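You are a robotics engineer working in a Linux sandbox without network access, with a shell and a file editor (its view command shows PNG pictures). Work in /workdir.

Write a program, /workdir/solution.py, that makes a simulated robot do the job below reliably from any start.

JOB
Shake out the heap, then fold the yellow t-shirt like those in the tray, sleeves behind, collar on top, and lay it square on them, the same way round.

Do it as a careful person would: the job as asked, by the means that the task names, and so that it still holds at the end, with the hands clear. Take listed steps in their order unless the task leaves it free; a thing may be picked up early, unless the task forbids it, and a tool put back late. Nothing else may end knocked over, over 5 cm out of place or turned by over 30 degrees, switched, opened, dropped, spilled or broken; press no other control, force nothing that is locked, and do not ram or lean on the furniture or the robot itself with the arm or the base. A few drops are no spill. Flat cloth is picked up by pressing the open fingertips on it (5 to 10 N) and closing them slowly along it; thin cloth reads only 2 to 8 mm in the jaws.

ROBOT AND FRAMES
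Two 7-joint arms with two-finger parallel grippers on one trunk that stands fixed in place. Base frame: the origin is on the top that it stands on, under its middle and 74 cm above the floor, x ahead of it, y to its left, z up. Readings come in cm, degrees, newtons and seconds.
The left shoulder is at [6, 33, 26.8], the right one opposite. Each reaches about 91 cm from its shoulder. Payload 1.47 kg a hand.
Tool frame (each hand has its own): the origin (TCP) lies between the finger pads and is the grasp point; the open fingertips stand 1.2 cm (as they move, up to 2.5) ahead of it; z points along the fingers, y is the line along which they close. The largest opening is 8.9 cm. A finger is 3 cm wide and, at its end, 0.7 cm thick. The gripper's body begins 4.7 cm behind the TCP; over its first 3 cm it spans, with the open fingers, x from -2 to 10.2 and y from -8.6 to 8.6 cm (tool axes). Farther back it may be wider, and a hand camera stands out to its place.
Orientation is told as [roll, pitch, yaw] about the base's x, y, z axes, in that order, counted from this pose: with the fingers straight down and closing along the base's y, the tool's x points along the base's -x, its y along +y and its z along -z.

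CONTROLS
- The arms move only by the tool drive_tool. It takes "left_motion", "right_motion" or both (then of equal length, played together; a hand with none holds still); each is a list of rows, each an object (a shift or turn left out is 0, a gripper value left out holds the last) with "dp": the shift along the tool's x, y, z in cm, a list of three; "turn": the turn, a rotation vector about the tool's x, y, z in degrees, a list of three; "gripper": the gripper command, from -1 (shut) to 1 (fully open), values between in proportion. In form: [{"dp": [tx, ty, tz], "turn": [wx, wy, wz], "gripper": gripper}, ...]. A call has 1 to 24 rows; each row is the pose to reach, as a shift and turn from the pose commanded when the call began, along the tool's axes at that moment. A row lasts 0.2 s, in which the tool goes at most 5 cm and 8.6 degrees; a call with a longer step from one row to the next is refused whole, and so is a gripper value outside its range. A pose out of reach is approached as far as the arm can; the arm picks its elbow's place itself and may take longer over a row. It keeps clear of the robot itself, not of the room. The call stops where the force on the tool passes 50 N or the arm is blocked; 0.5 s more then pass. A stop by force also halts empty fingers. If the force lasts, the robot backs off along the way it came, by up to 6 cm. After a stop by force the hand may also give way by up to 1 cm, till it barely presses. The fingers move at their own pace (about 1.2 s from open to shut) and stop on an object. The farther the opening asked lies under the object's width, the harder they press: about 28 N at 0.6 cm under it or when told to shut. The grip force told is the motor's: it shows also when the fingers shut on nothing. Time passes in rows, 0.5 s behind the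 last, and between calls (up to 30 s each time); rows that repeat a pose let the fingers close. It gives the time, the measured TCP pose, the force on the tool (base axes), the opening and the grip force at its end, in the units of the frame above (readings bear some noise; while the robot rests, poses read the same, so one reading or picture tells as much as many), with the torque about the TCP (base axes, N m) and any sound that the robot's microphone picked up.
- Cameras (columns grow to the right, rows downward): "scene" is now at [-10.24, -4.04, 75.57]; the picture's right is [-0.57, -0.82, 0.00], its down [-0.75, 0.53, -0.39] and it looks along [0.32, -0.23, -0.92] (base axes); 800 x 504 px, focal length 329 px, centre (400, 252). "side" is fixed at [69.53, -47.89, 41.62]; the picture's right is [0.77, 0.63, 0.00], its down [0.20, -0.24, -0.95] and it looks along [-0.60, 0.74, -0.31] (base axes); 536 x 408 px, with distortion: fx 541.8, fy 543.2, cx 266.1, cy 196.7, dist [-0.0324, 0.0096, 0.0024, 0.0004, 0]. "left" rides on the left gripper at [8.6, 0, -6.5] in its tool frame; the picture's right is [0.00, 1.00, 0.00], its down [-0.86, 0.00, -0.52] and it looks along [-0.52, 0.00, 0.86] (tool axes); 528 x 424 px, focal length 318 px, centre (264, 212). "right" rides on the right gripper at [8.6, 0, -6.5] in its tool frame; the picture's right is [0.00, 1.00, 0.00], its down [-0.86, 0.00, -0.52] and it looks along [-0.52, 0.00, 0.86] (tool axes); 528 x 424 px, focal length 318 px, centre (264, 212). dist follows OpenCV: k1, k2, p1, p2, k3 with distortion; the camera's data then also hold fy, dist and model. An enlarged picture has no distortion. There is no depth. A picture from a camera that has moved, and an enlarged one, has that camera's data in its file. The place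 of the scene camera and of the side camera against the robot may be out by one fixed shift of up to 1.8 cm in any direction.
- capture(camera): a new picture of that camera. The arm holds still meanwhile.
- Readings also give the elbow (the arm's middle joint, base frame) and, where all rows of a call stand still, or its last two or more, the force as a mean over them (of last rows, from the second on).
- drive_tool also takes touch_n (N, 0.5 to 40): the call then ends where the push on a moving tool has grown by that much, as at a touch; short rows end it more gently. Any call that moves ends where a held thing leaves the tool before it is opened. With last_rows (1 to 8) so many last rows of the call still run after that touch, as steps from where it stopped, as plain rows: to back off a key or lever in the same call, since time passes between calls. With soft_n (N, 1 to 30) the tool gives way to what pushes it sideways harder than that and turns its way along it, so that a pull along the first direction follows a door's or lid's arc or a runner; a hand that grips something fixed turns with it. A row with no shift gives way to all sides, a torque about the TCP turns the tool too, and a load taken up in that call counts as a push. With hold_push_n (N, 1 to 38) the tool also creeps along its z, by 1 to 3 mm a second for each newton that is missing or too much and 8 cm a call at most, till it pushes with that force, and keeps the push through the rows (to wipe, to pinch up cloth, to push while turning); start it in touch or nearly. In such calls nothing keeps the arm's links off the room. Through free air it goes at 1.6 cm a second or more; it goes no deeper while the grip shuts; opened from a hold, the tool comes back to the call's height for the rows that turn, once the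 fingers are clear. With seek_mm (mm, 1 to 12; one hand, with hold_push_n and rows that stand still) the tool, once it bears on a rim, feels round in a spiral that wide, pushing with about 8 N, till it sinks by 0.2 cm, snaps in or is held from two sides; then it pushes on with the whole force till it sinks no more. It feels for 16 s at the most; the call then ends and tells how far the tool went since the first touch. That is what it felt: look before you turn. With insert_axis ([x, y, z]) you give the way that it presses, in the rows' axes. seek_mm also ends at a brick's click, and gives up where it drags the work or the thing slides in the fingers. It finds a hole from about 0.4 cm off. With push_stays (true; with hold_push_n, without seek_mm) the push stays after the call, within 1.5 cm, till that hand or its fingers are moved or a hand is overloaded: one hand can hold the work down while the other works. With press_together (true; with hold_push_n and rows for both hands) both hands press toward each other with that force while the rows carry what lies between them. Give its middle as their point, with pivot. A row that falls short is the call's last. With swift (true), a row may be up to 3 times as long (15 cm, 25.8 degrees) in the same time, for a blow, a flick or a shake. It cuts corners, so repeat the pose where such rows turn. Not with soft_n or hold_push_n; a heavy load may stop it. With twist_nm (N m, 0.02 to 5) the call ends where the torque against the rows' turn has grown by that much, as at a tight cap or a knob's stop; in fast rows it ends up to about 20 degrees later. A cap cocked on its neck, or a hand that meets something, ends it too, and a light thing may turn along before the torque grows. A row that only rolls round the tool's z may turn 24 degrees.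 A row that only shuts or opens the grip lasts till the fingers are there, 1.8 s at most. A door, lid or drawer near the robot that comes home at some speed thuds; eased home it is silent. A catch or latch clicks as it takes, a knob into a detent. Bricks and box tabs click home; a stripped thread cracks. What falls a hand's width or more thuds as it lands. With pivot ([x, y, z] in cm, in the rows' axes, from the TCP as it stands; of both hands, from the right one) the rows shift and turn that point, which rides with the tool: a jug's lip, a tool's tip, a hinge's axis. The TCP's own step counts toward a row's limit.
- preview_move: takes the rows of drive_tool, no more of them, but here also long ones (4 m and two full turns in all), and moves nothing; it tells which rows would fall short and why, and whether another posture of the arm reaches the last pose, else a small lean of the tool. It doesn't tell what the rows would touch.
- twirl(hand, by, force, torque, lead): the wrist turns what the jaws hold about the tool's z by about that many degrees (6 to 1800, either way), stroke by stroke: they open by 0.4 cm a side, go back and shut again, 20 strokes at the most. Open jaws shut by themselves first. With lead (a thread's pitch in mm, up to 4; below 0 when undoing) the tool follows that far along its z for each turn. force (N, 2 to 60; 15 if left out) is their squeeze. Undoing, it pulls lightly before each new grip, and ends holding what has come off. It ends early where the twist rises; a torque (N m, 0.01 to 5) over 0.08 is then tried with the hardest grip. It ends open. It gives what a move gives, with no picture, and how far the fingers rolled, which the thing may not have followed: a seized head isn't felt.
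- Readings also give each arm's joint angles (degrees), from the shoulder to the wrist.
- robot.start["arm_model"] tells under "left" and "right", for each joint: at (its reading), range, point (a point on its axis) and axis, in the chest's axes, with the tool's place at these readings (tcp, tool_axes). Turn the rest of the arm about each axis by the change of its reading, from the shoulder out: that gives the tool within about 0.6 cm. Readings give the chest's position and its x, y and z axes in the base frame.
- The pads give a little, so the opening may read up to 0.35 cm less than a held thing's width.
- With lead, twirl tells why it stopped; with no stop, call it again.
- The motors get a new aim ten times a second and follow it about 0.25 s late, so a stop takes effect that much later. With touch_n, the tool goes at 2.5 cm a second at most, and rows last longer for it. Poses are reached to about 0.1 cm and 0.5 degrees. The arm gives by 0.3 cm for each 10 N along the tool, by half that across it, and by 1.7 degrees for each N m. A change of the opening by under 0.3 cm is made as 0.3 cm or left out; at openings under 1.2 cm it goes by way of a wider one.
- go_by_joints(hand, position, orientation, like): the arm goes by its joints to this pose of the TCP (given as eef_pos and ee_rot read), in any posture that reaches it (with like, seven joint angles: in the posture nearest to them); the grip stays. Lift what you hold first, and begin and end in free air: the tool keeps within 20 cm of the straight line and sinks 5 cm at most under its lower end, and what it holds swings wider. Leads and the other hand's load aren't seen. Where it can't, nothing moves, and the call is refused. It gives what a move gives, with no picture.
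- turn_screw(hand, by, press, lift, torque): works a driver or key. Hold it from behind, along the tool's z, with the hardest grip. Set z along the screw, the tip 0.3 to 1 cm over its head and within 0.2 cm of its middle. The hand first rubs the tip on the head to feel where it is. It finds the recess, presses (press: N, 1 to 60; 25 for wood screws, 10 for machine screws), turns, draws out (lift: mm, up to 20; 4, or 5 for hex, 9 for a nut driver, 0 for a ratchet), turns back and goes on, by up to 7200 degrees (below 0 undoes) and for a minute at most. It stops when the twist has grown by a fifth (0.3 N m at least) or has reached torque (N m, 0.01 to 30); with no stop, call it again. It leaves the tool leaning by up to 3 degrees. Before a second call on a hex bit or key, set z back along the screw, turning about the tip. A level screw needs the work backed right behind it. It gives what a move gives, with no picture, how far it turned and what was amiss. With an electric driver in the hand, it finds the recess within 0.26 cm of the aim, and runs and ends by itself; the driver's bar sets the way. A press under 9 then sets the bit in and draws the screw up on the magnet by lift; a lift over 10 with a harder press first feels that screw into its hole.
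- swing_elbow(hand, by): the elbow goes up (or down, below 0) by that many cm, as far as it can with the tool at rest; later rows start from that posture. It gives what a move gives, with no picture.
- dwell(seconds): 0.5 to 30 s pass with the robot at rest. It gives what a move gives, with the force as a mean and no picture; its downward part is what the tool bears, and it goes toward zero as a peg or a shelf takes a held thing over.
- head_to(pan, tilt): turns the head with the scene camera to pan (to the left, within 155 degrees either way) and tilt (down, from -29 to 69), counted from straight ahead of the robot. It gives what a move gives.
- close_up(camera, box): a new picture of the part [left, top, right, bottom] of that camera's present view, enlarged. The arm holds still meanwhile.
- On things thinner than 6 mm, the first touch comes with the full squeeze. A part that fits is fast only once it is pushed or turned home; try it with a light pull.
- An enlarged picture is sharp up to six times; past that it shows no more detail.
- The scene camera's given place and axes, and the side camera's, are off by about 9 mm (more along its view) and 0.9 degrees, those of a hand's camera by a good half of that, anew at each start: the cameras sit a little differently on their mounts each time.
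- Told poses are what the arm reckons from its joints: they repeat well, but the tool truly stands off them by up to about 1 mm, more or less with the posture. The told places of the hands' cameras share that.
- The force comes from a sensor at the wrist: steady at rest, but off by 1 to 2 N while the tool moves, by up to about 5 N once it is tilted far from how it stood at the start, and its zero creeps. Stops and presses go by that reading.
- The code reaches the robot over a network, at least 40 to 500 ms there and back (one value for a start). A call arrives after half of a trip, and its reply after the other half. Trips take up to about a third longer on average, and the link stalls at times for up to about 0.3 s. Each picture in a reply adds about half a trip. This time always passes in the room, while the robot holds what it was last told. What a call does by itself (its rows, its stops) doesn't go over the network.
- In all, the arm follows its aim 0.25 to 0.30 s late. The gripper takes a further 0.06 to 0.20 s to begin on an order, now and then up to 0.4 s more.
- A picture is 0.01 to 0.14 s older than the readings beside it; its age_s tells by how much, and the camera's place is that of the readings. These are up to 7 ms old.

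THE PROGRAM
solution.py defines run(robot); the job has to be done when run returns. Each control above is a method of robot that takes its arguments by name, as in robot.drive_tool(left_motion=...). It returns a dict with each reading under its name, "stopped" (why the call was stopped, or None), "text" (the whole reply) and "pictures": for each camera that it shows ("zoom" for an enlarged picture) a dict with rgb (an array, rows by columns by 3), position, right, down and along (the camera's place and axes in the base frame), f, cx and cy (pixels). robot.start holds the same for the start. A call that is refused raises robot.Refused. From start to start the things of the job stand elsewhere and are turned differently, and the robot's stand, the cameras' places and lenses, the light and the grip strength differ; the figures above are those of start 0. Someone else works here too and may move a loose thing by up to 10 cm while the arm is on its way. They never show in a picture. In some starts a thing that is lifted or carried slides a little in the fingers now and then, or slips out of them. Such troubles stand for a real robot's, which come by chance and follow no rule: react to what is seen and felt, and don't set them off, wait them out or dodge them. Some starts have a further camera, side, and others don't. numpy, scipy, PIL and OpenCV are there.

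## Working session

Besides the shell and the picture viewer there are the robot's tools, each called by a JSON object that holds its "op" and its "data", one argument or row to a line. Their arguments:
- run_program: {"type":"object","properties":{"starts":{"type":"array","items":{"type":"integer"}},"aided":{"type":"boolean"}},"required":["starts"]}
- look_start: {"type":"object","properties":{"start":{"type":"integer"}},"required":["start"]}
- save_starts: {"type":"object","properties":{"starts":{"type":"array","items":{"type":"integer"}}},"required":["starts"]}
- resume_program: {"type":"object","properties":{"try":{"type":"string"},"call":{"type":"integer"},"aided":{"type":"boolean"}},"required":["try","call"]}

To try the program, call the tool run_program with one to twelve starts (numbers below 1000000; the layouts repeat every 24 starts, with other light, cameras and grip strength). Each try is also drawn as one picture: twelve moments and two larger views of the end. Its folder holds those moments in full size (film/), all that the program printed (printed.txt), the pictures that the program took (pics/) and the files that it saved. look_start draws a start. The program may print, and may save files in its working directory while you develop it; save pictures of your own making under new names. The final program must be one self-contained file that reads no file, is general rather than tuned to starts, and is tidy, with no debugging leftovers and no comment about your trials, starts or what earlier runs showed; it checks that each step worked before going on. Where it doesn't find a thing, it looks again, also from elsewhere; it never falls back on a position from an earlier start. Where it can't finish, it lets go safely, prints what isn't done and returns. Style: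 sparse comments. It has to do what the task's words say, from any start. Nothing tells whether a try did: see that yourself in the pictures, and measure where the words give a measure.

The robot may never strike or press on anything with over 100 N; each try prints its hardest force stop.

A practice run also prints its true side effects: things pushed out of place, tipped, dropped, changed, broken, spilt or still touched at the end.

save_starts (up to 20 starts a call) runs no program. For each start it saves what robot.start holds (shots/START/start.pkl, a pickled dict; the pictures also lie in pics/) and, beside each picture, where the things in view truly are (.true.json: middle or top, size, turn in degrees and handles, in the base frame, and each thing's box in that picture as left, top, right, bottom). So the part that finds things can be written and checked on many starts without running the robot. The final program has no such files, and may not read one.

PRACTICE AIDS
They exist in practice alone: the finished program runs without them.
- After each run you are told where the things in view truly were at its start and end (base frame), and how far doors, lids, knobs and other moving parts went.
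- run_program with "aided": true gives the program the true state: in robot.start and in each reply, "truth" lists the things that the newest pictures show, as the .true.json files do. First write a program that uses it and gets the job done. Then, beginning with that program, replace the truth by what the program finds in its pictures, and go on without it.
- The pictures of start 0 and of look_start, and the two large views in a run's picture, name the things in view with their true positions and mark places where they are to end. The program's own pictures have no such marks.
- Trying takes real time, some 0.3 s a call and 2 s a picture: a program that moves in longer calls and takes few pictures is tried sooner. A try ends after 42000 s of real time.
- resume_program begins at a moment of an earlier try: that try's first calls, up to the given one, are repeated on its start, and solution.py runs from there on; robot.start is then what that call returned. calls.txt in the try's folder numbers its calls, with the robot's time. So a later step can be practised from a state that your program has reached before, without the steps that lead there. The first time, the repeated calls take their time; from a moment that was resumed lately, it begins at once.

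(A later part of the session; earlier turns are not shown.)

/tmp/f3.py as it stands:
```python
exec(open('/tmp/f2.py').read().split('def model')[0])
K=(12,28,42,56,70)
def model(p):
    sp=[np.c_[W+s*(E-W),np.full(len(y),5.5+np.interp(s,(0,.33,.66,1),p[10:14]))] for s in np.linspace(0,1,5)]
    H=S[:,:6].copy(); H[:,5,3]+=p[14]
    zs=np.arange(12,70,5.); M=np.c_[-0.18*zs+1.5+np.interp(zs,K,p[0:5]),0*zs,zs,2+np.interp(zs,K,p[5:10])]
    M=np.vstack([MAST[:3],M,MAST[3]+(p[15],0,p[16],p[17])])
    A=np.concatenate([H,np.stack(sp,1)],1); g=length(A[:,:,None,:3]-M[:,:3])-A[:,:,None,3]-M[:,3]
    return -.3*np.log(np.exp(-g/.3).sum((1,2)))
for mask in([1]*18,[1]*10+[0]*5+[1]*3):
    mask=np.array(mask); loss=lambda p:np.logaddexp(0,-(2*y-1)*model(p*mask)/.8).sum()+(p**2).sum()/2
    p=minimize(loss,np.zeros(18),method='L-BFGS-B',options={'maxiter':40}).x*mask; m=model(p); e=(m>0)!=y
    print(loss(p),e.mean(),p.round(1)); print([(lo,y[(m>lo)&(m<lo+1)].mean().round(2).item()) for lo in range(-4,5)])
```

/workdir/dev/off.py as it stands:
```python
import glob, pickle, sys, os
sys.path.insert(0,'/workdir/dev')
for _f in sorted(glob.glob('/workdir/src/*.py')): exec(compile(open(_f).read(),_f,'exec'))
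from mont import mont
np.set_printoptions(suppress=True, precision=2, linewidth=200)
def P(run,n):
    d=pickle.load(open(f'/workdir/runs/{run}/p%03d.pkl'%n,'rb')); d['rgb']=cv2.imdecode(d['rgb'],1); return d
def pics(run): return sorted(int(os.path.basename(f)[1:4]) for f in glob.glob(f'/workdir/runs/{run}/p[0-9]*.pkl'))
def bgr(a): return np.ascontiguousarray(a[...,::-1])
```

```bash
cd /workdir; cat src/c_moves.py
```

```text
class Grip:
    """A pinch at the cloth's edge: one finger stays on the cloth, the other sweeps the edge in."""

    def __init__(self, edge, normal, depth=2.1, lean=4.0, z=0.7):
        self.normal, self.lean, self.z = unit(normal), lean, z
        self.point = np.asarray(edge) - depth * self.normal
        self.opening = depth + 2.2

    def headings(self, hand):
        middle = azimuth(hand, self.point)
        turns = wrap(bearing(self.normal) + np.array([90, -90]) - middle)
        return middle + turns[np.abs(turns) < 160]

    def descent(self, heading):
        xy = self.point + self.normal * self.opening / 2
        return [pose(xy, self.z + height, heading, self.lean * self.normal, self.opening) for height in (11, 3.5, 1, 0)]


class Move:
    """Grips, and stages of fingertip poses to follow from them, whose headings count from the grips'."""

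    def __init__(self, grips, *stages):
        self.grips, self.stages = grips, stages

    def routes(self, starts):
        def posture(hand, heading):
            start, descent = at_tips(starts[hand]), self.grips[hand].descent(heading)
            onward = [altered(tip, heading=tip[HEADING] + heading) for stage in self.stages for tip in stage[hand]]
            return Posture(hand, [start] + swing(hand, start, descent[0]) + descent[1:] + onward)

        counts = [6, 1, 2] + [len(next(iter(stage.values()))) for stage in self.stages]
        choices = [[posture(hand, heading) for heading in grip.headings(hand)] for hand, grip in self.grips.items()]
        return [Route(starts, dict(zip(self.grips, postures)), counts) for postures in itertools.product(*choices)]


def fold_arc(start, end, height, raised=0.7):
    """The way of an edge, held at the height raised, that is folded over from start to end."""
    shares = np.linspace(0, 1, 9)[1:]
    rise = 0.37 * length(end - start) * np.abs(np.sin(np.pi * shares)) ** 0.9 * (1 - 0.3 * shares)
    heights = np.maximum(0.7 + shares * (height - 0.7) + rise, raised + shares * (height - raised))
    return [pose(start + share * (end - start), z, 0) for share, z in zip(shares, heights)]


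def sweeping_arc(start, end, height):
    """Overshoots in the air, so that the rest of a long edge falls over with the part that is held."""
    beyond = end + np.clip(12 - length(end - start) / 2, 0, 4) * unit(end - start)
    return fold_arc(start, beyond, 7 - length(end - start) / 12)[1::2] + [pose(end, height + 1, 0), pose(end, height, 0)]


def drawing(start, shift):
    """Draws the cloth along by its edge, which is held higher than the tray's rim."""
    return [pose(start + share * shift, z, 0) for share, z in ((0.15, 2.5), (0.5, DRAW_HEIGHT), (1, DRAW_HEIGHT))]


# Distance from the end and height, as shares of the hanging length, that lay cloth down without a ruck.
LAYING = np.array([(1, 1.02), (0.78, 0.82), (0.52, 0.55), (0.28, 0.28), (0.1, 0.09), (0, 0)])
SHAKING = np.array([(8, -3), (8, -3), (-4, 1), (-4, 1)] * 2 + [(0, 0)] * 2)
DIAGONAL, DRAG, DRAW, DRAW_HEIGHT = 48, 6, 9, 5


def trailing(hand, start, line, turn):
    """One hand lifts the shirt clear from its start, then lays it out along the line's v."""
    rise = [altered(start, z=z) for z in (max(start[Z], 35), DIAGONAL + 11)]
    lay = [pose(line.place((0, DRAG + along)), 3 + up, turn) for along, up in LAYING * DIAGONAL]
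    return ({hand: [start] + rise + swing(hand, rise[-1], altered(lay[0], z=DIAGONAL + 8))},
            {hand: lay + [pose(line.origin, 1.5, turn)]})


def dragging(hand, grip, line):
    """Laying the shirt against the way that the gripped edge faced turns it over."""
    swung = azimuth(hand, line.place((0, DIAGONAL))) - azimuth(hand, grip.point)
    turn = swung + wrap(line.angle - bearing(grip.normal) - swung)
    return Move({hand: grip}, *trailing(hand, pose(grip.point - 2 * grip.normal, 14, 0), line, turn))


class Hanger:
    """Two hands, the first on the side of -u, that hold cloth which hangs down from them by drop."""

    def __init__(self, points, width, drop, goal):
        self.sides = dict(zip(points, (-1, 1)))
        self.width, self.drop, self.goal, self.height = width, drop, goal, drop + 8
        self.spread = length(np.subtract(*points.values()))
        frame = between(*points.values())
        self.frame = Frame(frame.origin, goal.angle + wrap(frame.angle - goal.angle))

    def ways(self, stations):
        """Each station is a frame, a height and the hands' distance."""
        return {hand: [pose(frame.place((side * width / 2, 0)), z, frame.angle - self.frame.angle)
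                       for frame, z, width in stations] for hand, side in self.sides.items()}

    def lift(self, along):
        return self.ways([(self.frame.toward(self.goal.moved(along), far), high * self.height,
                           self.spread + far * (self.width - self.spread))
                          for far, high in ((0.08, 0.2), (0.25, 0.5), (0.5, 0.8), (0.75, 0.95), (1, 1))])

    def peel(self, along):
        """Up and over the cloth, then round to the goal."""
        up = [(self.frame.moved(far * self.drop), high * self.height, self.width)
              for far, high in ((0.05, 0.14), (0.28, 0.38), (0.6, 0.68), (0.7, 1))]
        return self.ways(up + [(up[-1][0].toward(self.goal.moved(along), share), self.height + 1, self.width)
                               for share in (0.25, 0.5, 0.75, 1)])

    def shake(self, along):
        return self.ways([(self.goal.moved(along + far), self.height + up, self.width) for far, up in SHAKING])

    def lay(self, trail, z=1.0):
        """Down to the goal; trail is the share of the cloth that is drawn out along its v, or against it."""
        return self.ways([(self.goal.moved(trail * far), z + up, self.width) for far, up in LAYING * self.drop])


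class Ground:
    """Finds where on the table the shirt has room and the hands can work upright."""

    def __init__(self, table, behind):
        self.table = table
        self.angle = 180 if behind else 0
        self.sides = dict(zip(HANDS[::-1] if behind else HANDS, (-1, 1)))
        self.frame = Frame((0, 0), self.angle)
        points = self.frame.place(grid((-48, 49), (0, 91), 3.0))
        self.leans = {}
        for hand in HANDS:
            tips = np.zeros(points.shape[:2] + (len(LEANS), 7))
            tips[..., XY], tips[..., HEADING], tips[..., LEAN] = points[:, :, None], azimuth(hand, points)[..., None], LEANS
            room = arm_room(hand, at_tips(tips.reshape(-1, 7), -1))[1].reshape(tips.shape[:-1])
            self.leans[hand] = np.min(length(LEANS) + 6 * np.maximum(3 - room, 0), -1)

    def effort(self, hand, xy):
        cells = (self.frame.local(np.atleast_2d(xy)) + (48, 0)).T / 3
        return (ndimage.map_coordinates(self.leans[hand], cells, order=1, cval=200) / 15) ** 2

    def crowding(self, xy):
        return np.sum(np.maximum([1 - self.table.inside(xy).min(), 1.5 - self.table.clear(xy).min()], 0) ** 2)

    def folding_places(self):
        """The frames where the shirt is spread, hem toward the robot, and where its first fold draws it to."""
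        near = -int(np.sign(self.frame.local(self.table.pile.frame.origin)[0]) < 0) or 1
        crossing = next(hand for hand, side in self.sides.items() if side == near)
        spread = np.vstack([BODY[::2], (22, 27), (-22, 27), (22, 36), (-22, 36)])
        drawn = np.c_[near * np.minimum(near * spread[:, 0], 13.5), spread[:, 1]]

        def cost(frame):
            before = frame.moved(0, -near * DRAW)
            return (self.crowding(before.place(spread)) + self.crowding(frame.place(drawn))
                    + ((frame.angle - self.angle) / 30) ** 2 + (self.frame.local(frame.origin)[0] / 30) ** 2
                    + min(self.effort(crossing, frame.place((-16 * near, 3)))[0], 4)
                    + sum(self.effort(hand, frame.place(np.array([(8, -3), (7, 37)]) * (side, 1))).sum()
                          + self.effort(hand, before.place((side * 13.5, 0)))[0] for hand, side in self.sides.items()))

        origins = self.frame.place(grid((-18, 19), (15, 31), 1.5)).reshape(-1, 2)
        best = min((Frame(origin, self.angle + turn) for origin in origins for turn in range(-24, 25, 6)), key=cost)
        return best.moved(0, -near * DRAW), best

    def turning_place(self):
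        """A crosswise frame for the shirt, in which either hand reaches either end of the hem."""
        def cost(frame):
            work = frame.place([(-13.5, 0), (13.5, 0)])
            return (self.crowding(frame.place(BODY[::2])) + sum(self.effort(hand, work).sum() for hand in HANDS)
                    + (length(self.frame.local(frame.place((0, 20))) - (0, 38)) / 20) ** 2)

        origins = self.frame.place(grid((-24, 25), (26, 52), 2.0)).reshape(-1, 2)
        return min((Frame(origin, self.angle + turn) for origin in origins for turn in (-90, 90)), key=cost)

    def dragging_line(self, hand):
        """The frame where this hand ends with the shirt trailing along v, toward the other hand."""
        footprint = np.vstack([grid((-10, 11), (12, 58), 5.0).reshape(-1, 2), (-4, -2), (4, -2)])

        def cost(line):
            return (self.crowding(line.place(footprint))
                    + self.effort(hand, line.place([(0, 0), (0, DIAGONAL + DRAG)])).sum() / 2
                    + self.effort(OTHER[hand], line.place([(-7, 45), (7, 45)])).sum()
                    + (length(self.frame.local(line.place((0, 24))) - (0, 40)) / 20) ** 2)

        middles = self.frame.place(grid((-18, 19), (30, 60), 3.0)).reshape(-1, 2)
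        return min((Frame(middle, self.angle + self.sides[hand] * turn).moved(-24)
                    for middle in middles for turn in range(60, 136, 10)), key=cost)


class Handler:
    """Takes hold of cloth, moves it and lets it go."""

    def __init__(self, arms):
        self.arms = arms

    def holds(self, hand):
        return self.arms.opening[hand] < 1 and self.arms.width(hand) > 0.08

    def check(self, hands):
        if not all(self.holds(hand) for hand in hands):
            raise Setback("the cloth is not in the fingers")

    def choose(self, moves, margin):
        """The easiest of the moves that the arms can do with the fingers upright enough to pinch."""
        plans = [(move, route) for move in moves for route in move.routes(self.arms.poses()) if route.margin > margin]
        for move, route in sorted(plans, key=lambda plan: plan[1].cost)[:5]:
            route = self.arms.vetted(route)
            if route and all(posture.effort[posture.chain][9] < 4 for posture in route.postures.values()):
                print("take margin", route.margin, {h[0]: w[-1] for h, w in route.stages[2].items()})  # DEV
                return move, route
        raise OutOfReach("the cloth is out of reach")

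    def take(self, moves, margin, confirm=lambda: None):
        """Pinches the cloth, if confirm finds it still in place, and gives the ways of the move's stages."""
        move, route = self.choose(moves, margin)
        for ways in route.stages[:2]:
            self.arms.follow(ways, 8.0)
            confirm()
        self.arms.follow(route.stages[2], touch_n=12)
        if any(self.arms.tip(hand)[Z] > grip.z + 1.5 for hand, grip in move.grips.items()):
            raise Setback("the fingers met something above the cloth")
        closing = {}
        for hand, grip in move.grips.items():
            at = self.arms.at(hand)
            shut = at_tips(altered(at_tips(at), xy=grip.point, opening=0), -1)
            closing[hand] = [at + share * (altered(shut, z=at[Z]) - at) for share in np.r_[0, np.linspace(0, 1, 7)]]
        try:
            self.arms.follow(closing, hold_push_n=6)
        except Setback:
            self.arms.follow({hand: way[-1:] for hand, way in closing.items()})
        self.check(closing)
        print("widths", [self.arms.width(h) for h in closing])  # DEV
        return route.stages[3:]

    def carry(self, ways, step=4.0, **options):
        self.arms.follow(ways, step, **options)
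        self.check(ways)

    def ways(self, *stages):
        """The ways for stages of fingertip poses whose headings count from the present ones."""
        postures = {hand: Posture(hand, [self.arms.tip(hand)] + [
            altered(tip, heading=tip[HEADING] + self.arms.at(hand)[HEADING]) for stage in stages for tip in stage[hand]])
            for hand in stages[0]}
        route = Route(self.arms.poses(), postures, [len(next(iter(stage.values()))) for stage in stages])
        return (self.arms.vetted(route) or route).stages

    def release(self, wipes, play=1.9):
        """Opens the fingers by the play and strokes the pinched edge out along the given shifts."""
        tips = {}
        for hand, wipe in wipes.items():
            tip, opening = self.arms.tip(hand), self.arms.width(hand) + play
            hooked = max(-tip[LEAN] @ unit(wipe), 0) / 30
            tips[hand] = [pose(tip[XY] + far * np.asarray(wipe), tip[Z] + up + min(up, 1) * hooked, 0, opening=opening)
                          for far, up in ((0, 0.3), (0, 0.6), (0.6 - 0.15 * hooked, 1), (1, 3.3), (1, 11))]
        self.arms.follow(*self.ways(tips))

    def reach(self, tips, hands=HANDS):
        """Takes the hand that follows the fingertip poses best, either way round, to the first; gives the rest."""
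        def route(hand, turn):
            way = [altered(tip, heading=tip[HEADING] + turn) for tip in tips]
            posture = Posture(hand, [self.arms.tip(hand)] + swing(hand, self.arms.tip(hand), way[0]) + way[1:])
            return Route(self.arms.poses(), {hand: posture}, [6, len(tips) - 1])

        routes = [route(hand, turn) for hand in hands for turn in range(-540, 541, 180)
                  if abs(tips[0][HEADING] + turn - azimuth(hand, tips[0])) < 160]
        best = self.arms.vetted(min(routes, key=lambda route: route.cost))
        if best is None or best.margin < 0:
            raise OutOfReach("the cloth is out of reach")
        self.arms.follow(best.stages[0], 7.0)
        return best.stages[1]

    def pat(self, xy, heading, z):
        """Presses the cloth lightly down with the open fingertips."""
        way = self.reach([pose(xy, z + height, heading, opening=5) for height in (12, 5.5, 0.3)])
        (hand, (above, down)), = way.items()
        self.arms.follow({hand: [above]})
        self.arms.follow({hand: [down]}, touch_n=3)
        self.arms.follow({hand: [altered(above, z=above[Z] + 4)]})
```

```bash
cd /workdir; sed -n 1,420p src/d_job.py
```

```text
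AIMS = [(0, 62), (155, 69), (-155, 69), (75, 66), (-75, 66)]
ROUNDS = 4
HALF_FOLD, ROUNDED_EDGES, TOLERANCE = 39.0, 1.0, 2.3
SLEEVE_ZONE = (24, 44)


def aims_at(xy):
    """The head's aims, the likeliest for this place first."""
    return sorted(AIMS[:3], key=lambda aim: abs(wrap(aim[0] - bearing(xy)))) + AIMS[3:]


class Job:
    """Each stage looks at the shirt, then either finds its goal reached or makes one move toward it."""

    def __init__(self, robot):
        self.arms = Arms(robot)
        self.head, self.hands = Head(self.arms), Handler(self.arms)
        self.behind, self.sighted = False, set()
        self.table = self.ground = self.spreading = self.folding = self.shirt = None
        self.shaken, self.missed = False, []
        globals()["FIX"] = lambda: (self.head.correction, self.head.gains)  # DEV

    def face(self, behind, hands=HANDS):
        """Takes the hands to the front or the back, where the camera is first matched to the fingertips."""
        self.arms.park(behind, hands)
        if behind in self.sighted:
            return
        self.sighted.add(behind)
        for x, y in ((-30, 15), (-50, 9)) if behind else ((34, 26), (52, 9)):
            goals = {hand: pose((x, y * SIDE[hand]), 14, azimuth(hand, (x, y * SIDE[hand])), (0, 35 * SIDE[hand]))
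                     for hand in hands}
            self.arms.follow(self.arms.route({hand: swing(hand, self.arms.tip(hand), goal, 3)
                                              for hand, goal in goals.items()}).stages[0], 6.0)
            self.head.look(*aims_at((x, y))[0])
            for hand in hands:
                self.head.sight_fingertips(hand)
        print("calib", np.round(self.head.correction, 3).tolist(), len(self.head.sightings), np.abs(self.head.misses(self.head.correction)).max())  # DEV
        self.arms.park(behind, hands)

    def find_pile(self, near):
        for aim in aims_at(near):
            rough = find_pile(self.head.look(*aim), PILE_TOP)
            if rough and self.head.shows(rough.outline.points):
                pile = find_pile(self.head.zoom(lifted(rough.outline.points, PILE_TOP), 6), PILE_TOP)
                if pile:
                    pile.size += ROUNDED_EDGES
                    print("pile", pile.frame.origin, pile.frame.angle, pile.size)  # DEV
                    return pile
        raise GiveUp("the pile in the tray was not found")

    def survey(self):
        self.arms.park(False)
        self.head.look()
        self.head.balance_white()
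        front = self.head.wide
        near = self.find_pile((1, 0)).frame.origin
        self.behind = bool(near[0] < 5)
        self.face(self.behind)
        self.table = Table(self.head.view(front), self.head.look(*AIMS[1]) if self.behind else None)
        self.table.pile = self.find_pile(near)
        self.ground = Ground(self.table, self.behind)
        self.spreading, self.folding = self.ground.folding_places()
        print("table", self.table.front, self.table.back, self.table.left, self.table.right, "place", self.folding.origin, self.folding.angle)  # DEV
        return True

    def see(self, z=0.6, near=None):
        for aim in aims_at(self.spreading.origin if near is None else near):
            rough = find_shirt(self.head.look(*aim), self.table, z)
            if rough and self.head.shows(rough.points):
                view = self.head.zoom(lifted(rough.points, z), 4)
                print("SEE")  # DEV
                return Sight(view, find_shirt(view, self.table, z) or rough)
        raise GiveUp("the yellow shirt was not found on the table")

    def take(self, sight, *moves, margin=-4):
        def confirm():
            if sight.has_moved(self.head.look(*self.head.aim), self.table):
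                raise Setback("the shirt has been moved")
        return self.hands.take(moves, margin, confirm)

    def best_cuff(self, sight, hand, weights=1.0):
        """The score and grip of the edge that is most like a cuff, among those that suit the hand."""
        points = sight.outline.points
        fingers = points + np.multiply.outer((-2.5, 2.5), sight.outline.outward(1.5))
        open_ground = (self.table.clear(fingers).min(0) > 2) & (self.table.inside(points) > 1)
        radius = length(points - SHOULDER[hand][:2])
        scores = (sight.cuffs() + 0.01) * weights * open_ground * np.interp(radius, (16, 23, 69, 80), (0.01, 1, 1, 0.01))
        for point in self.missed:
            scores *= np.interp(length(points - point), (4, 6), (0.4, 1))
        if not open_ground.any():
            raise Spoilt("no edge of the shirt lies free")
        print("cuff", hand, scores.max(), sight.edge(scores.argmax()))  # DEV
        return scores.max(), Grip(*sight.edge(scores.argmax()))

    def draw_out(self, sight):
        """Lifts the shirt by a cuff and lays it out on the working side; gives the hand, which keeps its hold."""
        lead, other = self.ground.sides
        hand = other if self.best_cuff(sight, other)[0] > 1.3 * self.best_cuff(sight, lead)[0] else lead
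        if (sight.outline.centre[0] < -3) != self.behind:
            self.face(not self.behind, [hand])
            sight = self.see(near=sight.outline.centre)
        _, grip = self.best_cuff(sight, hand)
        self.missed.append(grip.point)
        lift, lay = self.take(sight, dragging(hand, grip, self.ground.dragging_line(hand)))
        self.hands.carry(lift, 7.0)
        self.missed.clear()
        self.hands.carry(lay, 5.0)
        return hand

    def stretch_and_shake(self):
        """Shakes the shirt out between both hands and lays it down."""
        def hanger(limit=99.0, slack=0.0):
            points = {hand: self.arms.tip(hand)[XY] for hand in self.ground.sides}
            width = min(length(np.subtract(*points.values())) - slack, limit)
            return Hanger(points, width, 30, self.spreading.moved(35))

        loose = hanger(limit=39)
        self.hands.carry(*self.hands.ways(loose.lift(-17)), 6.0)
        self.hands.carry(*self.hands.ways(hanger().ways([(loose.goal.moved(-17), loose.height, 54)])), touch_n=3.5)
        taut = hanger(slack=2.5)
        print("span", taut.width + 2.5)  # DEV
        shake, lay = self.hands.ways(taut.shake(-17), taut.lay(-1))
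        self.hands.carry(shake, 13.0)
        self.hands.carry(lay, 5.0)

    def far_cuff(self, sight, held):
        """Weights for the outline of a trailing shirt: its free cuff is at the far end, on the side of the print."""
        points, chest = sight.outline.points, sight.chest_print()
        far = length(points - held)
        weights = np.interp(far.max() - far, (2.5, 7, 20), (1, 0.15, 0.01))
        if len(chest) > 1:
            line = Frame(held, bearing(sight.outline.centre - held))
            side = np.clip(line.local(chest.mean(0))[0] / 3, -1, 1)
            weights *= np.interp(side * line.local(points)[:, 0], (-5, -1), (0.2, 1))
        return weights

    def hang_by_cuffs(self, sight):
        """Ends with the hem in view. If a corner of the hem was taken instead, the other cuff comes to lie free."""
        first = self.draw_out(sight)
        second = OTHER[first]
        wipes = {hand: 5 * side * self.spreading.u for hand, side in self.ground.sides.items()}
        sight = self.see()
        _, grip = self.best_cuff(sight, second, self.far_cuff(sight, self.arms.tip(first)[XY]))
        for _ in range(2):
            self.take(sight, Move({second: grip}))
            self.stretch_and_shake()
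            held = [self.arms.tip(hand)[XY] for hand in (first, second)]
            self.hands.release({second: wipes[second]}, 3.2)
            self.arms.park(self.behind, [second])
            sight = self.see()
            distances = [length(sight.outline.points - point) for point in held]
            score, grip = self.best_cuff(sight, second, (distances[0] > 25) & (distances[1] > 12))
            if sight.hem_side() or score < 0.6:
                break
        self.hands.release({first: wipes[first]}, 3.2)

    def hang_by_hem(self, sight, hem, ends):
        """Shakes the shirt out by its hem and lays it face down, or crosswise if the hands have to change over."""
        def move(order, goal, trail=1):
            held = dict(zip(self.ground.sides, order))
            goal = Frame(goal.moved(1.5).origin, goal.angle + 180 * (trail < 0))
            hanger = Hanger({hand: grip.point for hand, grip in held.items()}, length(ends[1] - ends[0]) - 4.2, 42, goal)
            return Move(held, hanger.lift(20 * trail), hanger.shake(20 * trail), hanger.lay(trail))

        grips = [Grip(sight.edge_near(end - 2.4 * side * hem.u)[0], -hem.v) for end, side in zip(ends, (-1, 1))]
        grips = grips[::-1] if sight.face_up() else grips
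        goal = self.spreading
        if abs(wrap(between(grips[0].point, grips[1].point).angle - self.ground.angle)) < 110:
            moves = [move(grips, goal)]
        else:
            goal = self.ground.turning_place()
            moves = [move(grips[::-1], goal, trail) for trail in (0.75, -0.75)]
        lift, shake, lay = self.take(sight, *moves)
        self.shirt, self.shaken = None, False
        self.hands.carry(lift, 6.0)
        self.hands.carry(shake, 13.0)
        self.hands.carry(lay)
        self.hands.release({hand: -2.5 * goal.v for hand in HANDS})
        self.shirt, self.shaken = goal, goal is self.spreading

    def lies_flat(self, sight):
        frame = sight.fit(self.shirt, BODY)
        misfit, sleeves = sight.misfit(frame, BODY), [sight.extent(frame, side, *SLEEVE_ZONE) for side in (-1, 1)]
        print("flat", frame.origin, frame.angle, misfit.mean(), misfit.max(), sleeves, sight.face_up())  # DEV
        if misfit.mean() < 1.5:
            self.shirt = frame
        return (misfit.mean() < 0.6 and misfit.max() < 3 and min(sleeves) > 16.5 and not sight.face_up()
                and length(frame.place(BODY) - self.spreading.place(BODY)).max() < 7)

    def shake_out(self):
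        sight = self.see()
        if self.shaken and self.lies_flat(sight):
            return True
        hem = sight.hem(self.shirt)
        print("hem", hem and hem[1].tolist(), sight.face_up())  # DEV
        if hem and self.table.clear(hem[1] - 2 * hem[0].v).min() > 0:
            try:
                return self.hang_by_hem(sight, *hem)
            except OutOfReach:
                pass
        self.shirt, self.shaken = None, False
        return self.hang_by_cuffs(sight)

    def crease(self):
        return self.table.pile.size[0] / 2 - 0.1

    def follow_shirt(self, sight):
        """Refits the shirt's frame to those of its edges that are not folded in."""
        model = [BODY[np.abs(BODY[:, 0]) < self.crease() - 1]]
        model += [BODY[side * BODY[:, 0] > 15] for side in (-1, 1) if sight.extent(self.shirt, side, 15, 22) > 14]
        self.shirt = sight.fit(self.shirt, np.vstack(model), 3.0)
        misfit = sight.misfit(self.shirt, model[0])
        print("fit", self.shirt.origin, self.shirt.angle, misfit.mean(), misfit.max(), np.array([[sight.extent(self.shirt, s, *b) for b in ((0, 5), (10, 20), (24, 32), (32, 44))] for s in (-1, 1)]).round(1).tolist())  # DEV
        if misfit.mean() > 1.0:
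            raise Spoilt("the shirt has lost its shape")

    def side_grips(self, sight, side):
        """Grips on the sleeve and beside the hem, as far as these still lie out."""
        shirt, grips = self.shirt, []
        u, v = sight.outermost(shirt, side, *SLEEVE_ZONE)
        if u > self.crease() + 3:
            edge, normal = sight.edge_near(shirt.place((side * u, np.clip(v - 2, 31, 33.5) if u > 16.4 else v)))
            grips.append(Grip(edge, normal + 0.5 * side * shirt.u, 1.6))
        u = sight.extent(shirt, side, 2.5, 4.5)
        if u > self.crease() + 4:
            grips.append(Grip(shirt.place((side * u, 3.5)), side * shirt.u, 1.9))
        return grips

    def fold_side(self, sight, side, grips):
        """Folds with both hands if they reach, else with the nearer one, the sleeve first."""
        def arcs(shirt, points, raised=0.7):
            ways = {}
            for hand, point in points.items():
                u, v = shirt.local(point)
                end = shirt.place((side * (2 * crease + (0.4 if v > 20 else -1.6) - raised / 10) - u, v))
                if len(points) < len(grips):
                    ways[hand] = sweeping_arc(point, end + 0.06 * length(end - point) * shirt.v - 0.8 * side * shirt.u, 2.5)
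                else:
                    ways[hand] = fold_arc(point, end, 2.5 if v > 20 else 1.9, raised)
            return ways

        def move(hands):
            held = dict(zip(hands, grips))
            if not draw:
                return Move(held, arcs(shirt, {hand: grip.point for hand, grip in held.items()}))
            ways = {hand: drawing(grip.point, draw * side * shirt.u) for hand, grip in held.items()}
            ends = {hand: way[-1][XY] for hand, way in ways.items()}
            return Move(held, ways, arcs(shirt.moved(0, side * draw), ends, DRAW_HEIGHT))

        shirt, crease, stages = self.shirt, self.crease(), None
        draw = side * shirt.local(self.folding.origin)[0]
        draw = min(draw, DRAW + 2) * (draw > 4)
        if len(grips) == 2:
            with contextlib.suppress(OutOfReach):
                stages = self.take(sight, move(HANDS), move(HANDS[::-1]), margin=-2 if draw else 1.5)
        if not stages:
            draw = 0
            stages = self.take(sight, *(move([hand]) for hand in HANDS))
        print("side", side, list(stages[0]), [shirt.local(g.point) for g in grips], draw, crease)  # DEV
        self.shirt = shirt.moved(0, side * draw)
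        self.hands.carry(stages[0])
        if draw:
            trailing_edges = shirt.local(sight.outline.points[::4])
            trailing_edges = trailing_edges[np.abs(side * trailing_edges[:, 0] + 6) < 11]
            self.shirt = self.see().fit(self.shirt, trailing_edges, 3.0)
            print("drawn", shirt.local(self.shirt.origin), self.shirt.angle - shirt.angle)  # DEV
            points = {hand: self.arms.tip(hand)[XY] for hand in HANDS}
            self.hands.carry(*self.hands.ways(arcs(self.shirt, points, DRAW_HEIGHT)))
        self.hands.release({hand: -3.5 * side * shirt.u for hand in stages[0]})

    def fold_sides(self):
        sight = self.see()
        self.follow_shirt(sight)
        first = int(np.sign(self.spreading.local(self.folding.origin)[0]))
        for side in (first, -first):
            grips = self.side_grips(sight, side)
            if grips:
                return self.fold_side(sight, side, grips)
        return True

    def is_packet(self, packet):
        print("packet", packet.frame.origin, packet.frame.angle, packet.size, packet.fill)  # DEV
        return np.abs(packet.size - self.table.pile.size).max() < TOLERANCE and packet.fill > 0.84

    def fold_in_half(self):
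        sight = self.see(1.2)
        if self.is_packet(Packet(sight.outline, self.shirt.angle)):
            return True
        self.follow_shirt(sight)
        shirt = self.shirt
        grips = {hand: Grip(shirt.place((side * (sight.extent(shirt, side, 1, 6) - 2.6), 0)), -shirt.v, 2.6, 8)
                 for hand, side in self.ground.sides.items()}
        shoulders = [side * sight.extent(shirt, side, 30, 42) for side in (-1, 1)]
        apart = length(np.subtract(*(grip.point for grip in grips.values())))
        apart = np.clip(np.ptp(shoulders) - 5.2, apart - 1.5, apart)
        arcs = {hand: fold_arc(grips[hand].point, shirt.place((np.mean(shoulders) + side * apart / 2, 2.6 + HALF_FOLD)), 3)
                for hand, side in self.ground.sides.items()}
        self.hands.carry(*self.take(sight, Move(grips, arcs)))
        self.hands.release({hand: 2.5 * shirt.v for hand in grips})

    def stack(self):
        """Takes the packet at its fold and lays it over onto the pile, which brings the collar on top."""
        pile = self.table.pile = self.find_pile(self.table.pile.frame.origin)
        sight = self.see(1.2)
        packet = Packet(sight.outline, self.shirt.angle)
        if not self.is_packet(packet):
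            raise Spoilt("the folded shirt has come apart")
        fold = packet.frame.moved(-packet.size[1] / 2)
        grips = {hand: Grip(fold.place((side * (sight.extent(fold, side, 1, 6) - 2.4), 0)), -fold.v, 4, 8, 0.9)
                 for hand, side in self.ground.sides.items()}
        points = {hand: grip.point for hand, grip in grips.items()}
        goal = Frame(pile.frame.place((0, 3.7 - pile.size[1] / 2)), pile.frame.angle + 180)
        hanger = Hanger(points, length(np.subtract(*points.values())), 20.5, goal)
        peel, lay = self.take(sight, Move(grips, hanger.peel(-hanger.drop), hanger.lay(-1, PILE_TOP + 2.1)))
        print("stack end", [w[-1] for w in lay.values()])  # DEV
        if min(self.arms.width(hand) for hand in HANDS) < 0.5:
            self.hands.release({hand: -2 * fold.v for hand in HANDS}, 3.2)
            raise Setback("not all layers are in the fingers")
        self.hands.carry(peel)
        self.hands.carry(lay, 2.5)
        self.hands.release({hand: 3 * goal.v for hand in grips})
        return True

    def pat_down(self):
        pile = self.table.pile
        self.arms.park(self.behind)
        for place in ((0, 1), (-4.5, -8), (4.5, -8)):
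            with contextlib.suppress(OutOfReach):
                self.hands.pat(pile.frame.place(place), pile.frame.angle, PILE_TOP)
        self.arms.park(self.behind)
        return True

    def inspect(self):
        pile = self.table.pile
        laid = self.see(PILE_TOP + 2, pile.frame.origin).on_pile(pile)
        local = pile.frame.local(laid.outline.points)
        edges = np.array([-local.min(0), local.max(0)]) - pile.size / 2
        print("edges", edges.ravel(), laid.frame.angle - pile.frame.angle, laid.size, laid.fill)  # DEV
        if np.abs(edges).max() > TOLERANCE + 0.3 or abs(wrap(laid.frame.angle - pile.frame.angle)) > 10 or laid.fill < 0.8:
            raise Spoilt("the shirt does not lie square on the pile")
        return True

    def clear_pile(self):
        """Takes the shirt back to the table if it lies on the pile, pinching it well away from the tray's rim."""
        pile = self.table.pile
        outline = self.see(PILE_TOP + 2, pile.frame.origin).outline
        spots = pile.frame.place(grid((-4, 5), (-6, 7), 2.0).reshape(-1, 2))
        depths = -outline.outside(spots)
        if depths.max() < 1.5:
            return True
        grip = Grip(spots[depths.argmax()] + 2 * pile.frame.v, pile.frame.v, 3.5, 0, PILE_TOP + 1.5)
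        lift, lay = self.hands.take([dragging(hand, grip, self.ground.dragging_line(hand)) for hand in HANDS], -4)
        self.hands.carry(lift, 7.0)
        self.hands.carry(lay, 5.0)
        self.hands.release({hand: (0, 0) for hand in lay}, 3.2)

    def let_go(self):
        """Lays down whatever hangs from the hands, then opens and lifts them."""
        hanging = [hand for hand in self.ground.sides if self.hands.holds(hand) and self.arms.tip(hand)[Z] > 10][:1] \
            if self.ground else []
        for hand in sorted(HANDS, key=lambda hand: hand in hanging):
            with contextlib.suppress(Setback):
                if hand in hanging:
                    tip, line = self.arms.tip(hand), self.ground.dragging_line(hand)
                    turn = azimuth(hand, line.place((0, DIAGONAL / 2))) - tip[HEADING]
                    self.arms.park(self.behind, [OTHER[hand]])
                    for ways in self.hands.ways(*trailing(hand, pose(tip, tip[Z], 0), line, turn)):
                        self.arms.follow(ways, 6.0)
            with contextlib.suppress(Setback):
                if self.hands.holds(hand) or self.arms.tip(hand)[Z] < 10:
                    self.hands.release({hand: (0, 0)})

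    def complete(self, stage, moves):
        for _ in range(moves + 1):
            print("STAGE", stage.__name__)  # DEV
            try:
                if stage():
                    return
            except Setback as setback:
                print(f"Trying again: {setback}.")
                self.let_go()
            self.arms.park(self.behind)
            checkpoint(self, stage)  # DEV
        raise Spoilt("a step failed again and again")

    def work(self):
        self.complete(self.survey, 2)
        stages = [(self.clear_pile, 3), (self.shake_out, 10), (self.fold_sides, 7), (self.fold_in_half, 3),
                  (self.stack, 3), (self.pat_down, 1), (self.inspect, 0)]
        for first in [1] + [0] * (ROUNDS - 1):
            try:
                for stage, moves in stages[first:]:
                    if skip(stage): continue  # DEV
                    self.complete(stage, moves)
                return
            except Spoilt as spoilt:
                print(f"Starting over: {spoilt}.")
                restart(self)  # DEV
                self.shaken = False
        raise GiveUp("the shirt would not fold neatly")


def run(robot):
    job = Job(robot)
    try:
        job.work()
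        print("The shirt is folded and lies on the pile.")
    except (GiveUp, Spoilt, robot.Refused) as reason:
        job.let_go()
        job.arms.park(job.behind)
        print(f"The shirt is not neatly folded on the pile: {reason}.")
```

```bash
cd /workdir; ls; ls dev; cat dev/build.sh; echo ----; cat dev/f3.py; echo ----; cat dev/x2.py; echo ----; cat dev/_v.py; echo; head -c 1500 dev/_rs.py; echo; cat dev/ev.sh; cat dev/ed.py
```

```text
dev
pics
runs
shots
solution.py
src
start0
view
_rs.py
_v.py
base0.py
build.sh
cal.py
e1.py
e10.py
e11.py
e12.py
e2.py
e3.py
e4.py
e5.py
e6.py
e7.py
e8.py
e9.py
ed.py
ev.sh
f1.py
f2.py
f3.py
feat.py
fitmast.py
fk.py
hook.py
ids.py
lay.py
log.sh
mock.py
mont.py
off.py
plan.py
plan2.py
plan3.py
prim.py
rs.py
se.py
sh.py
show.py
src_v0
src_v1
src_v2
src_v3
src_v4
t1.py
tr.py
x1.py
x2.py
zs.py
#!/bin/bash
# build.sh [experiment file]; without one, builds the clean program
cd /workdir
if [ -z "$1" ]; then cat src/*.py | grep -v "# DEV" > solution.py; else
(cat src/*.py dev/hook.py; python3 dev/ids.py; cat "$@"; cat <<'X'

def run(robot):
    out=sys.stdout; sys.stdout=open('log.txt','w',buffering=1)
    try: experiment(Logged(robot))
    except Exception:
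        import traceback; traceback.print_exc(file=sys.stdout)
    sys.stdout.close(); sys.stdout=out
X
) > solution.py; fi
python3 -c "import ast;ast.parse(open('solution.py').read())"
----
VAR={}
def skip(stage): return False
def checkpoint(J,stage):
    if time.time()-J.arms.robot.t0>VAR.get('limit',7000): raise KeyboardInterrupt
def restart(J):
    if VAR.get('once'): raise KeyboardInterrupt
def finish(robot):
    print('END',[(t['name'],t['centre'],t.get('corners'),t.get('top_z')) for t in robot.dwell(seconds=.5).get('truth',[]) if 'yellow' in t['name'] or 'green' in t['name']])
main=run
def experiment(robot):
    try: main(robot)
    except KeyboardInterrupt: print('TIME')
    finish(robot)
----
def custom(J):
    H=J.hands; sight=J.see(); J.follow_shirt(sight); S=J.shirt; c=J.crease(); side=1
    def show(w):
        for t in J.arms.state.get('truth',[]):
            if 'yellow' in t['name']:
                q=np.array(t['own_corners']+[t['neck']]); print('at',w,np.c_[S.local(q[:,:2]),q[:,2]].round(1).tolist())
    g=J.side_grips(sight,side)[0]; u,v=S.local(g.point); print('sleeve',u,v)
    W=lambda ws:{'left':[pose(S.place((a,v+b)),z,0) for a,b,z in ws]}
    for st,ws in zip(H.take([Move({'left':g},*[W(ws) for ws in VAR['w']])],-4),VAR['w']):
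        H.carry(st,VAR.get('step',4.)); show(ws[-1])
    H.release({'left':-3.5*S.u}); show('rel')
    J.arms.park(True); sight=J.see(); J.follow_shirt(sight); S=J.shirt
    u,v=sight.outermost(S,1,0,8)
    if u>11.8:
        g=Grip(*sight.edge_near(S.place((u,v+2.5))),1.9); g.opening+=1
        H.carry(*H.take([Move({'left':g},{'left':fold_arc(g.point,S.place((3.2,3.5)),1.9)})],-4)); H.release({'left':-3.5*S.u}); show('touch')
        J.arms.park(True); J.follow_shirt(J.see())
    if VAR.get('go'): J.work()
----
VAR.update(limit=7200,once=1,w=[[(18,0,5),(15,0,9.5)],[(11,0,12.5),(7,0,14)],[(2,0,13.5)],[(-3,0,10)],[(-3,0,6),(-0.5,0,3.5),(-0.5,0,2.5)]])

RS=[{'run': '030_start36', 'n': 123, 'stage': 'fold_sides', 'f': 714.8, 'cor': [0.1617364860610956, 0.30813994901063124, 0.27923547594639075, 0.0007857261631002311, -0.608067423827854, 0.7194434893209998, -0.6983029532818147, 0.304359691073262, -0.4119309644798823], 'gains': [0.9921907782554626, 0.9967344403266907, 1.011272668838501], 'table': [46.5, 84.5, 44.0, 42.0], 'place': [-24.0, 6.0, 186.0], 'pile': [-16.3, -24.0, 95.9262559675926, 18.8, 22.8], 'shirt': [-23.0, 5.7, 185.42368424180387]}, {'run': '030_start15', 'n': 120, 'stage': 'fold_sides', 'f': 751.2, 'cor': [-0.5715669736853888, 0.2589921174673331, -0.4329923570848453, -0.20402825512482384, 0.43452989981497475, 0.13687327861774076, -0.10503988562534994, -0.6180700964680824, -0.30041474121502115], 'gains': [0.9789624214172363, 1.0025752782821655, 1.019285798072815], 'table': [46.0, 84.0, 44.0, 41.5], 'place': [-24.0, 7.5, 180.0], 'pile': [-28.4, -22.9, 89.25039896363792, 19.0, 22.9], 'shirt': [-23.1, 7.3, 179.17009871319078]}]

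def experiment(robot):
    f=list(robot.start['pictures'].values())[0]['f']; r=min(RS,key=lambda r:abs(r['f']-f)); print('RESUME',r['run'],r['n'],VAR)
    robot.n=r['n']; robot.start=robot.dwell(seconds=.5); J=Job(robot); J.head.correction=np.array(r['cor']); J.head.gains=np.array(r['gains'])
    T=J.table=Table.__new__(Table); T.front,T.back,T.left,T.right=r['table']; p=T.pile=Packet.__new__(Packet); p.frame=Frame(r['pile'][:2],r['pile'][2]); p.size=np.array(r['pile'][3:5])
    J.behind=bool
#!/bin/bash
# ev.sh run [pattern] : events only
for r in /workdir/runs/$1*; do echo "== $(basename $r) $(grep '^#' $r/log.txt | tail -1 | grep -o 'T[0-9]* t [0-9.]*')"; awk '/^#/{n=$1; if($0~/ t [0-9.]+ [a-zA-Z]/)print; next} /^     [lrT] /{next} {print n,$0}' $r/log.txt | sed 's/array//g; s/  */ /g; s/\([0-9]\.[0-9][0-9]\)[0-9]*/\1/g; s/, approached as far as the arm can//' | grep -v "route margin [3-9]" | grep -E "${2:-.}" | cut -c1-${3:-170}; done
def sub(f,*pairs):
    p='/workdir/src/'+{'a':'a_motion','b':'b_vision','c':'c_moves','d':'d_job'}[f]+'.py'; s=open(p).read()
    for a,b in zip(pairs[::2],pairs[1::2]):
        if isinstance(a,tuple):
            i=s.index(a[0]); j=s.index(a[1],i+1); s=s[:i]+b+s[j:]
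        else:
            assert s.count(a)==1,(s.count(a),a); s=s.replace(a,b)
    open(p,'w').write(s)
```

```bash
cd /workdir; ls -d runs/* 2>/dev/null | tail -40; ls -d */ | head -30; cat dev/sh.py; cat dev/se.py; cat dev/tr.py; cat dev/rs.py
```

```text
runs/024_start12
runs/024_start19
runs/024_start22
runs/024_start3
runs/024_start7
runs/024_start8
runs/025_start8
runs/026_start2
runs/026_start4
runs/026_start5
runs/026_start7
runs/027_start0
runs/027_start1
runs/027_start12
runs/027_start14
runs/027_start19
runs/027_start2
runs/027_start20
runs/027_start22
runs/027_start3
runs/027_start4
runs/027_start7
runs/027_start9
runs/028_start19
runs/029_start14
runs/030_start15
runs/030_start16
runs/030_start18
runs/030_start23
runs/030_start24
runs/030_start27
runs/030_start32
runs/030_start36
runs/030_start44
runs/030_start46
runs/030_start57
runs/030_start6
runs/031_start36
runs/032_start36
runs/033_start36
dev/
pics/
runs/
shots/
src/
start0/
view/
# sh.py cols width run:n,n run:n  (f prefix = film index)
exec(open('/workdir/dev/off.py').read())
ims=[];lab=[]
for a in sys.argv[3:]:
    r,ns=a.split(':')
    for n in ns.split(','):
        if n[0]=='f': ims.append(sorted(glob.glob(f'/workdir/runs/{r}/film/*'))[int(n[1:])])
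        else: n=int(n); n=pics(r)[n] if n<0 else n; ims.append(bgr(P(r,n)['rgb']))
        lab.append(f'{r} {n}')
mont(ims,'/workdir/view/a.jpg',int(sys.argv[1]),int(sys.argv[2]),lab)
# se.py cols width run:idx,idx ... : the SEE pictures (by order) with chosen grips and true corners
exec(open('/workdir/dev/off.py').read())
import re
def sees(r):
    L=[]
    for l in open(f'/workdir/runs/{r}/log.txt'):
        if l[0]=='#': n=int(l.split()[0][1:])
        if l.startswith('SEE'): L.append([n,None])
        if l.startswith('cuff '): L[-1][1]=[float(x) for x in re.findall(r'-?\d+\.?\d*',l.split('array')[1])]
    return L
if __name__=='__main__':
  ims=[];lab=[]
  for a in sys.argv[3:]:
    rr,ix=a.split(':',1)
    for r in ([rr] if '_' in rr else sorted((os.path.basename(x) for x in glob.glob(f'/workdir/runs/{rr}_*')),key=lambda x:int(x[9:]))):
        L=sees(r)
        for n,g in (eval(f'L[{ix}]') if ':' in ix else [L[int(i)] for i in ix.split(',') if int(i)<len(L)]):
            p=P(r,n); v=View(p,*p['fix']); im=bgr(p['rgb']); px=lambda q:tuple(int(x) for x in v.project(q))
            if g: cv2.circle(im,px(lifted(g,.6)),9,(0,0,255),3)
            for t in p['truth'] or []:
                if 'yellow' in t['name'] and os.environ.get('T'):
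                    for q,c in zip(t['own_corners'],('h1','h2','c1','c2')): cv2.circle(im,px(q),4,(255,0,0),-1); cv2.putText(im,c,px(q),0,.9,(255,0,0),2)
            ims.append(im); lab.append(f'{r[9:]} #{n}')
  mont(ims,'/workdir/view/a.jpg',int(sys.argv[1]),int(sys.argv[2]),lab); print(len(ims))
# tr.py RUNPREFIX : true packet in the true pile frame at each 'edges' line and the following SEE
exec(open('/workdir/dev/off.py').read())
import re
np.set_printoptions(precision=1)
def rep(r,n,est=None):
    p=P(r,n); T={t['name'].split()[-2]:t for t in p['truth']}
    if 'green' not in T or 'yellow' not in T: return print(r,n,'-')
    g,y=T['green'],T['yellow']; a=g['yaw']+90
    if est is not None: a+=180*round(wrap(est[2]-a)/180)
    F=Frame(g['centre'][:2],a); c=F.local(np.array(y['corners'])[:,:2]); z=np.array(y['corners'])[:,2]
    o=np.lexsort((c[:,0]>0,c[:,1]>0))
    s=' '.join('(%5.1f %5.1f %.1f)'%(*c[i],z[i]) for i in o)
    print(r[9:].rjust(3),n,s,'neck',F.local(y['neck'][:2]),y['neck'][2],'c',F.local(y['centre'][:2]),y['centre'][2],'top',y['top_z'],'own',F.local(np.array(y['own_corners'])[:,:2]).round().astype(int).tolist(), 'est',F.local(est[:2]),round(wrap(est[2]-a),1))
for d in sorted(glob.glob('/workdir/runs/'+sys.argv[1]+'*'),key=lambda x:int(x.split('start')[1])):
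    r=os.path.basename(d); st=0; est=None
    for l in open(d+'/log.txt'):
        if l[0]=='#': n=int(l.split()[0][1:])
        if l.startswith('pile '): est=[float(x) for x in re.findall(r'-?\d+\.?\d*',l)]
        if l.startswith('edges'): rep(r,n,est); st=len(sys.argv)>2
        elif st and l.startswith('SEE'): rep(r,n,est); st=0
# rs.py run:call:stage ... -> dev/_rs.py, the state to resume from
exec(open('/workdir/dev/off.py').read())
import re
num=lambda s:[float(x) for x in re.findall(r'-?\d+\.?\d*',s)]
R=[]
for a in sys.argv[1:]:
    r,n,stage=a.split(':'); n=int(n); log=open(f'/workdir/runs/{r}/log.txt').read()
    k=max(k for k in pics(r) if k<=n); p=P(r,k); i=log.find('\n#%d '%(n+1)); pre=log[:i] if i>0 else log
    last=lambda w:num(re.findall(r'\n(?:%s) (.*)'%w,pre)[-1])
    t=last('table'); t=t[1:] if len(t)==8 else t
    try: shirt=last('fit|flat|packet')[:3]
    except IndexError: shirt=None
    R.append(dict(run=r,n=n,stage=stage,f=float(p['f']),cor=p['fix'][0].tolist(),gains=p['fix'][1].tolist(),table=t[:4],place=t[4:],pile=last('pile'),shirt=shirt))
open('/workdir/dev/_rs.py','w').write('RS=%r\n'%R+'''
def experiment(robot):
    f=list(robot.start['pictures'].values())[0]['f']; r=min(RS,key=lambda r:abs(r['f']-f)); print('RESUME',r['run'],r['n'],VAR)
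    robot.n=r['n']; robot.start=robot.dwell(seconds=.5); J=Job(robot); J.head.correction=np.array(r['cor']); J.head.gains=np.array(r['gains'])
    T=J.table=Table.__new__(Table); T.front,T.back,T.left,T.right=r['table']; p=T.pile=Packet.__new__(Packet); p.frame=Frame(r['pile'][:2],r['pile'][2]); p.size=np.array(r['pile'][3:5])
    J.behind=bool(p.frame.origin[0]<5); J.sighted={True,False}; J.ground=Ground(T,J.behind); J.spreading,J.folding=J.ground.folding_places()
    print("\\npile",p.frame.origin,p.frame.angle,p.size); print("table",*r['table'],"place",J.folding.origin,J.folding.angle)
    if r['shirt']: J.shirt=Frame(r['shirt'][:2],r['shirt'][2]); J.shaken=True
    def sk(stage):
        if stage.__name__==r['stage']: globals()['skip']=lambda s:False; return False
        return True
    globals()['skip']=sk; J.survey=lambda:True; VAR['r']=r
    try: custom(J) if 'custom' in globals() else J.work()
    except KeyboardInterrupt: print('TIME')
    finish(robot)
''')
```

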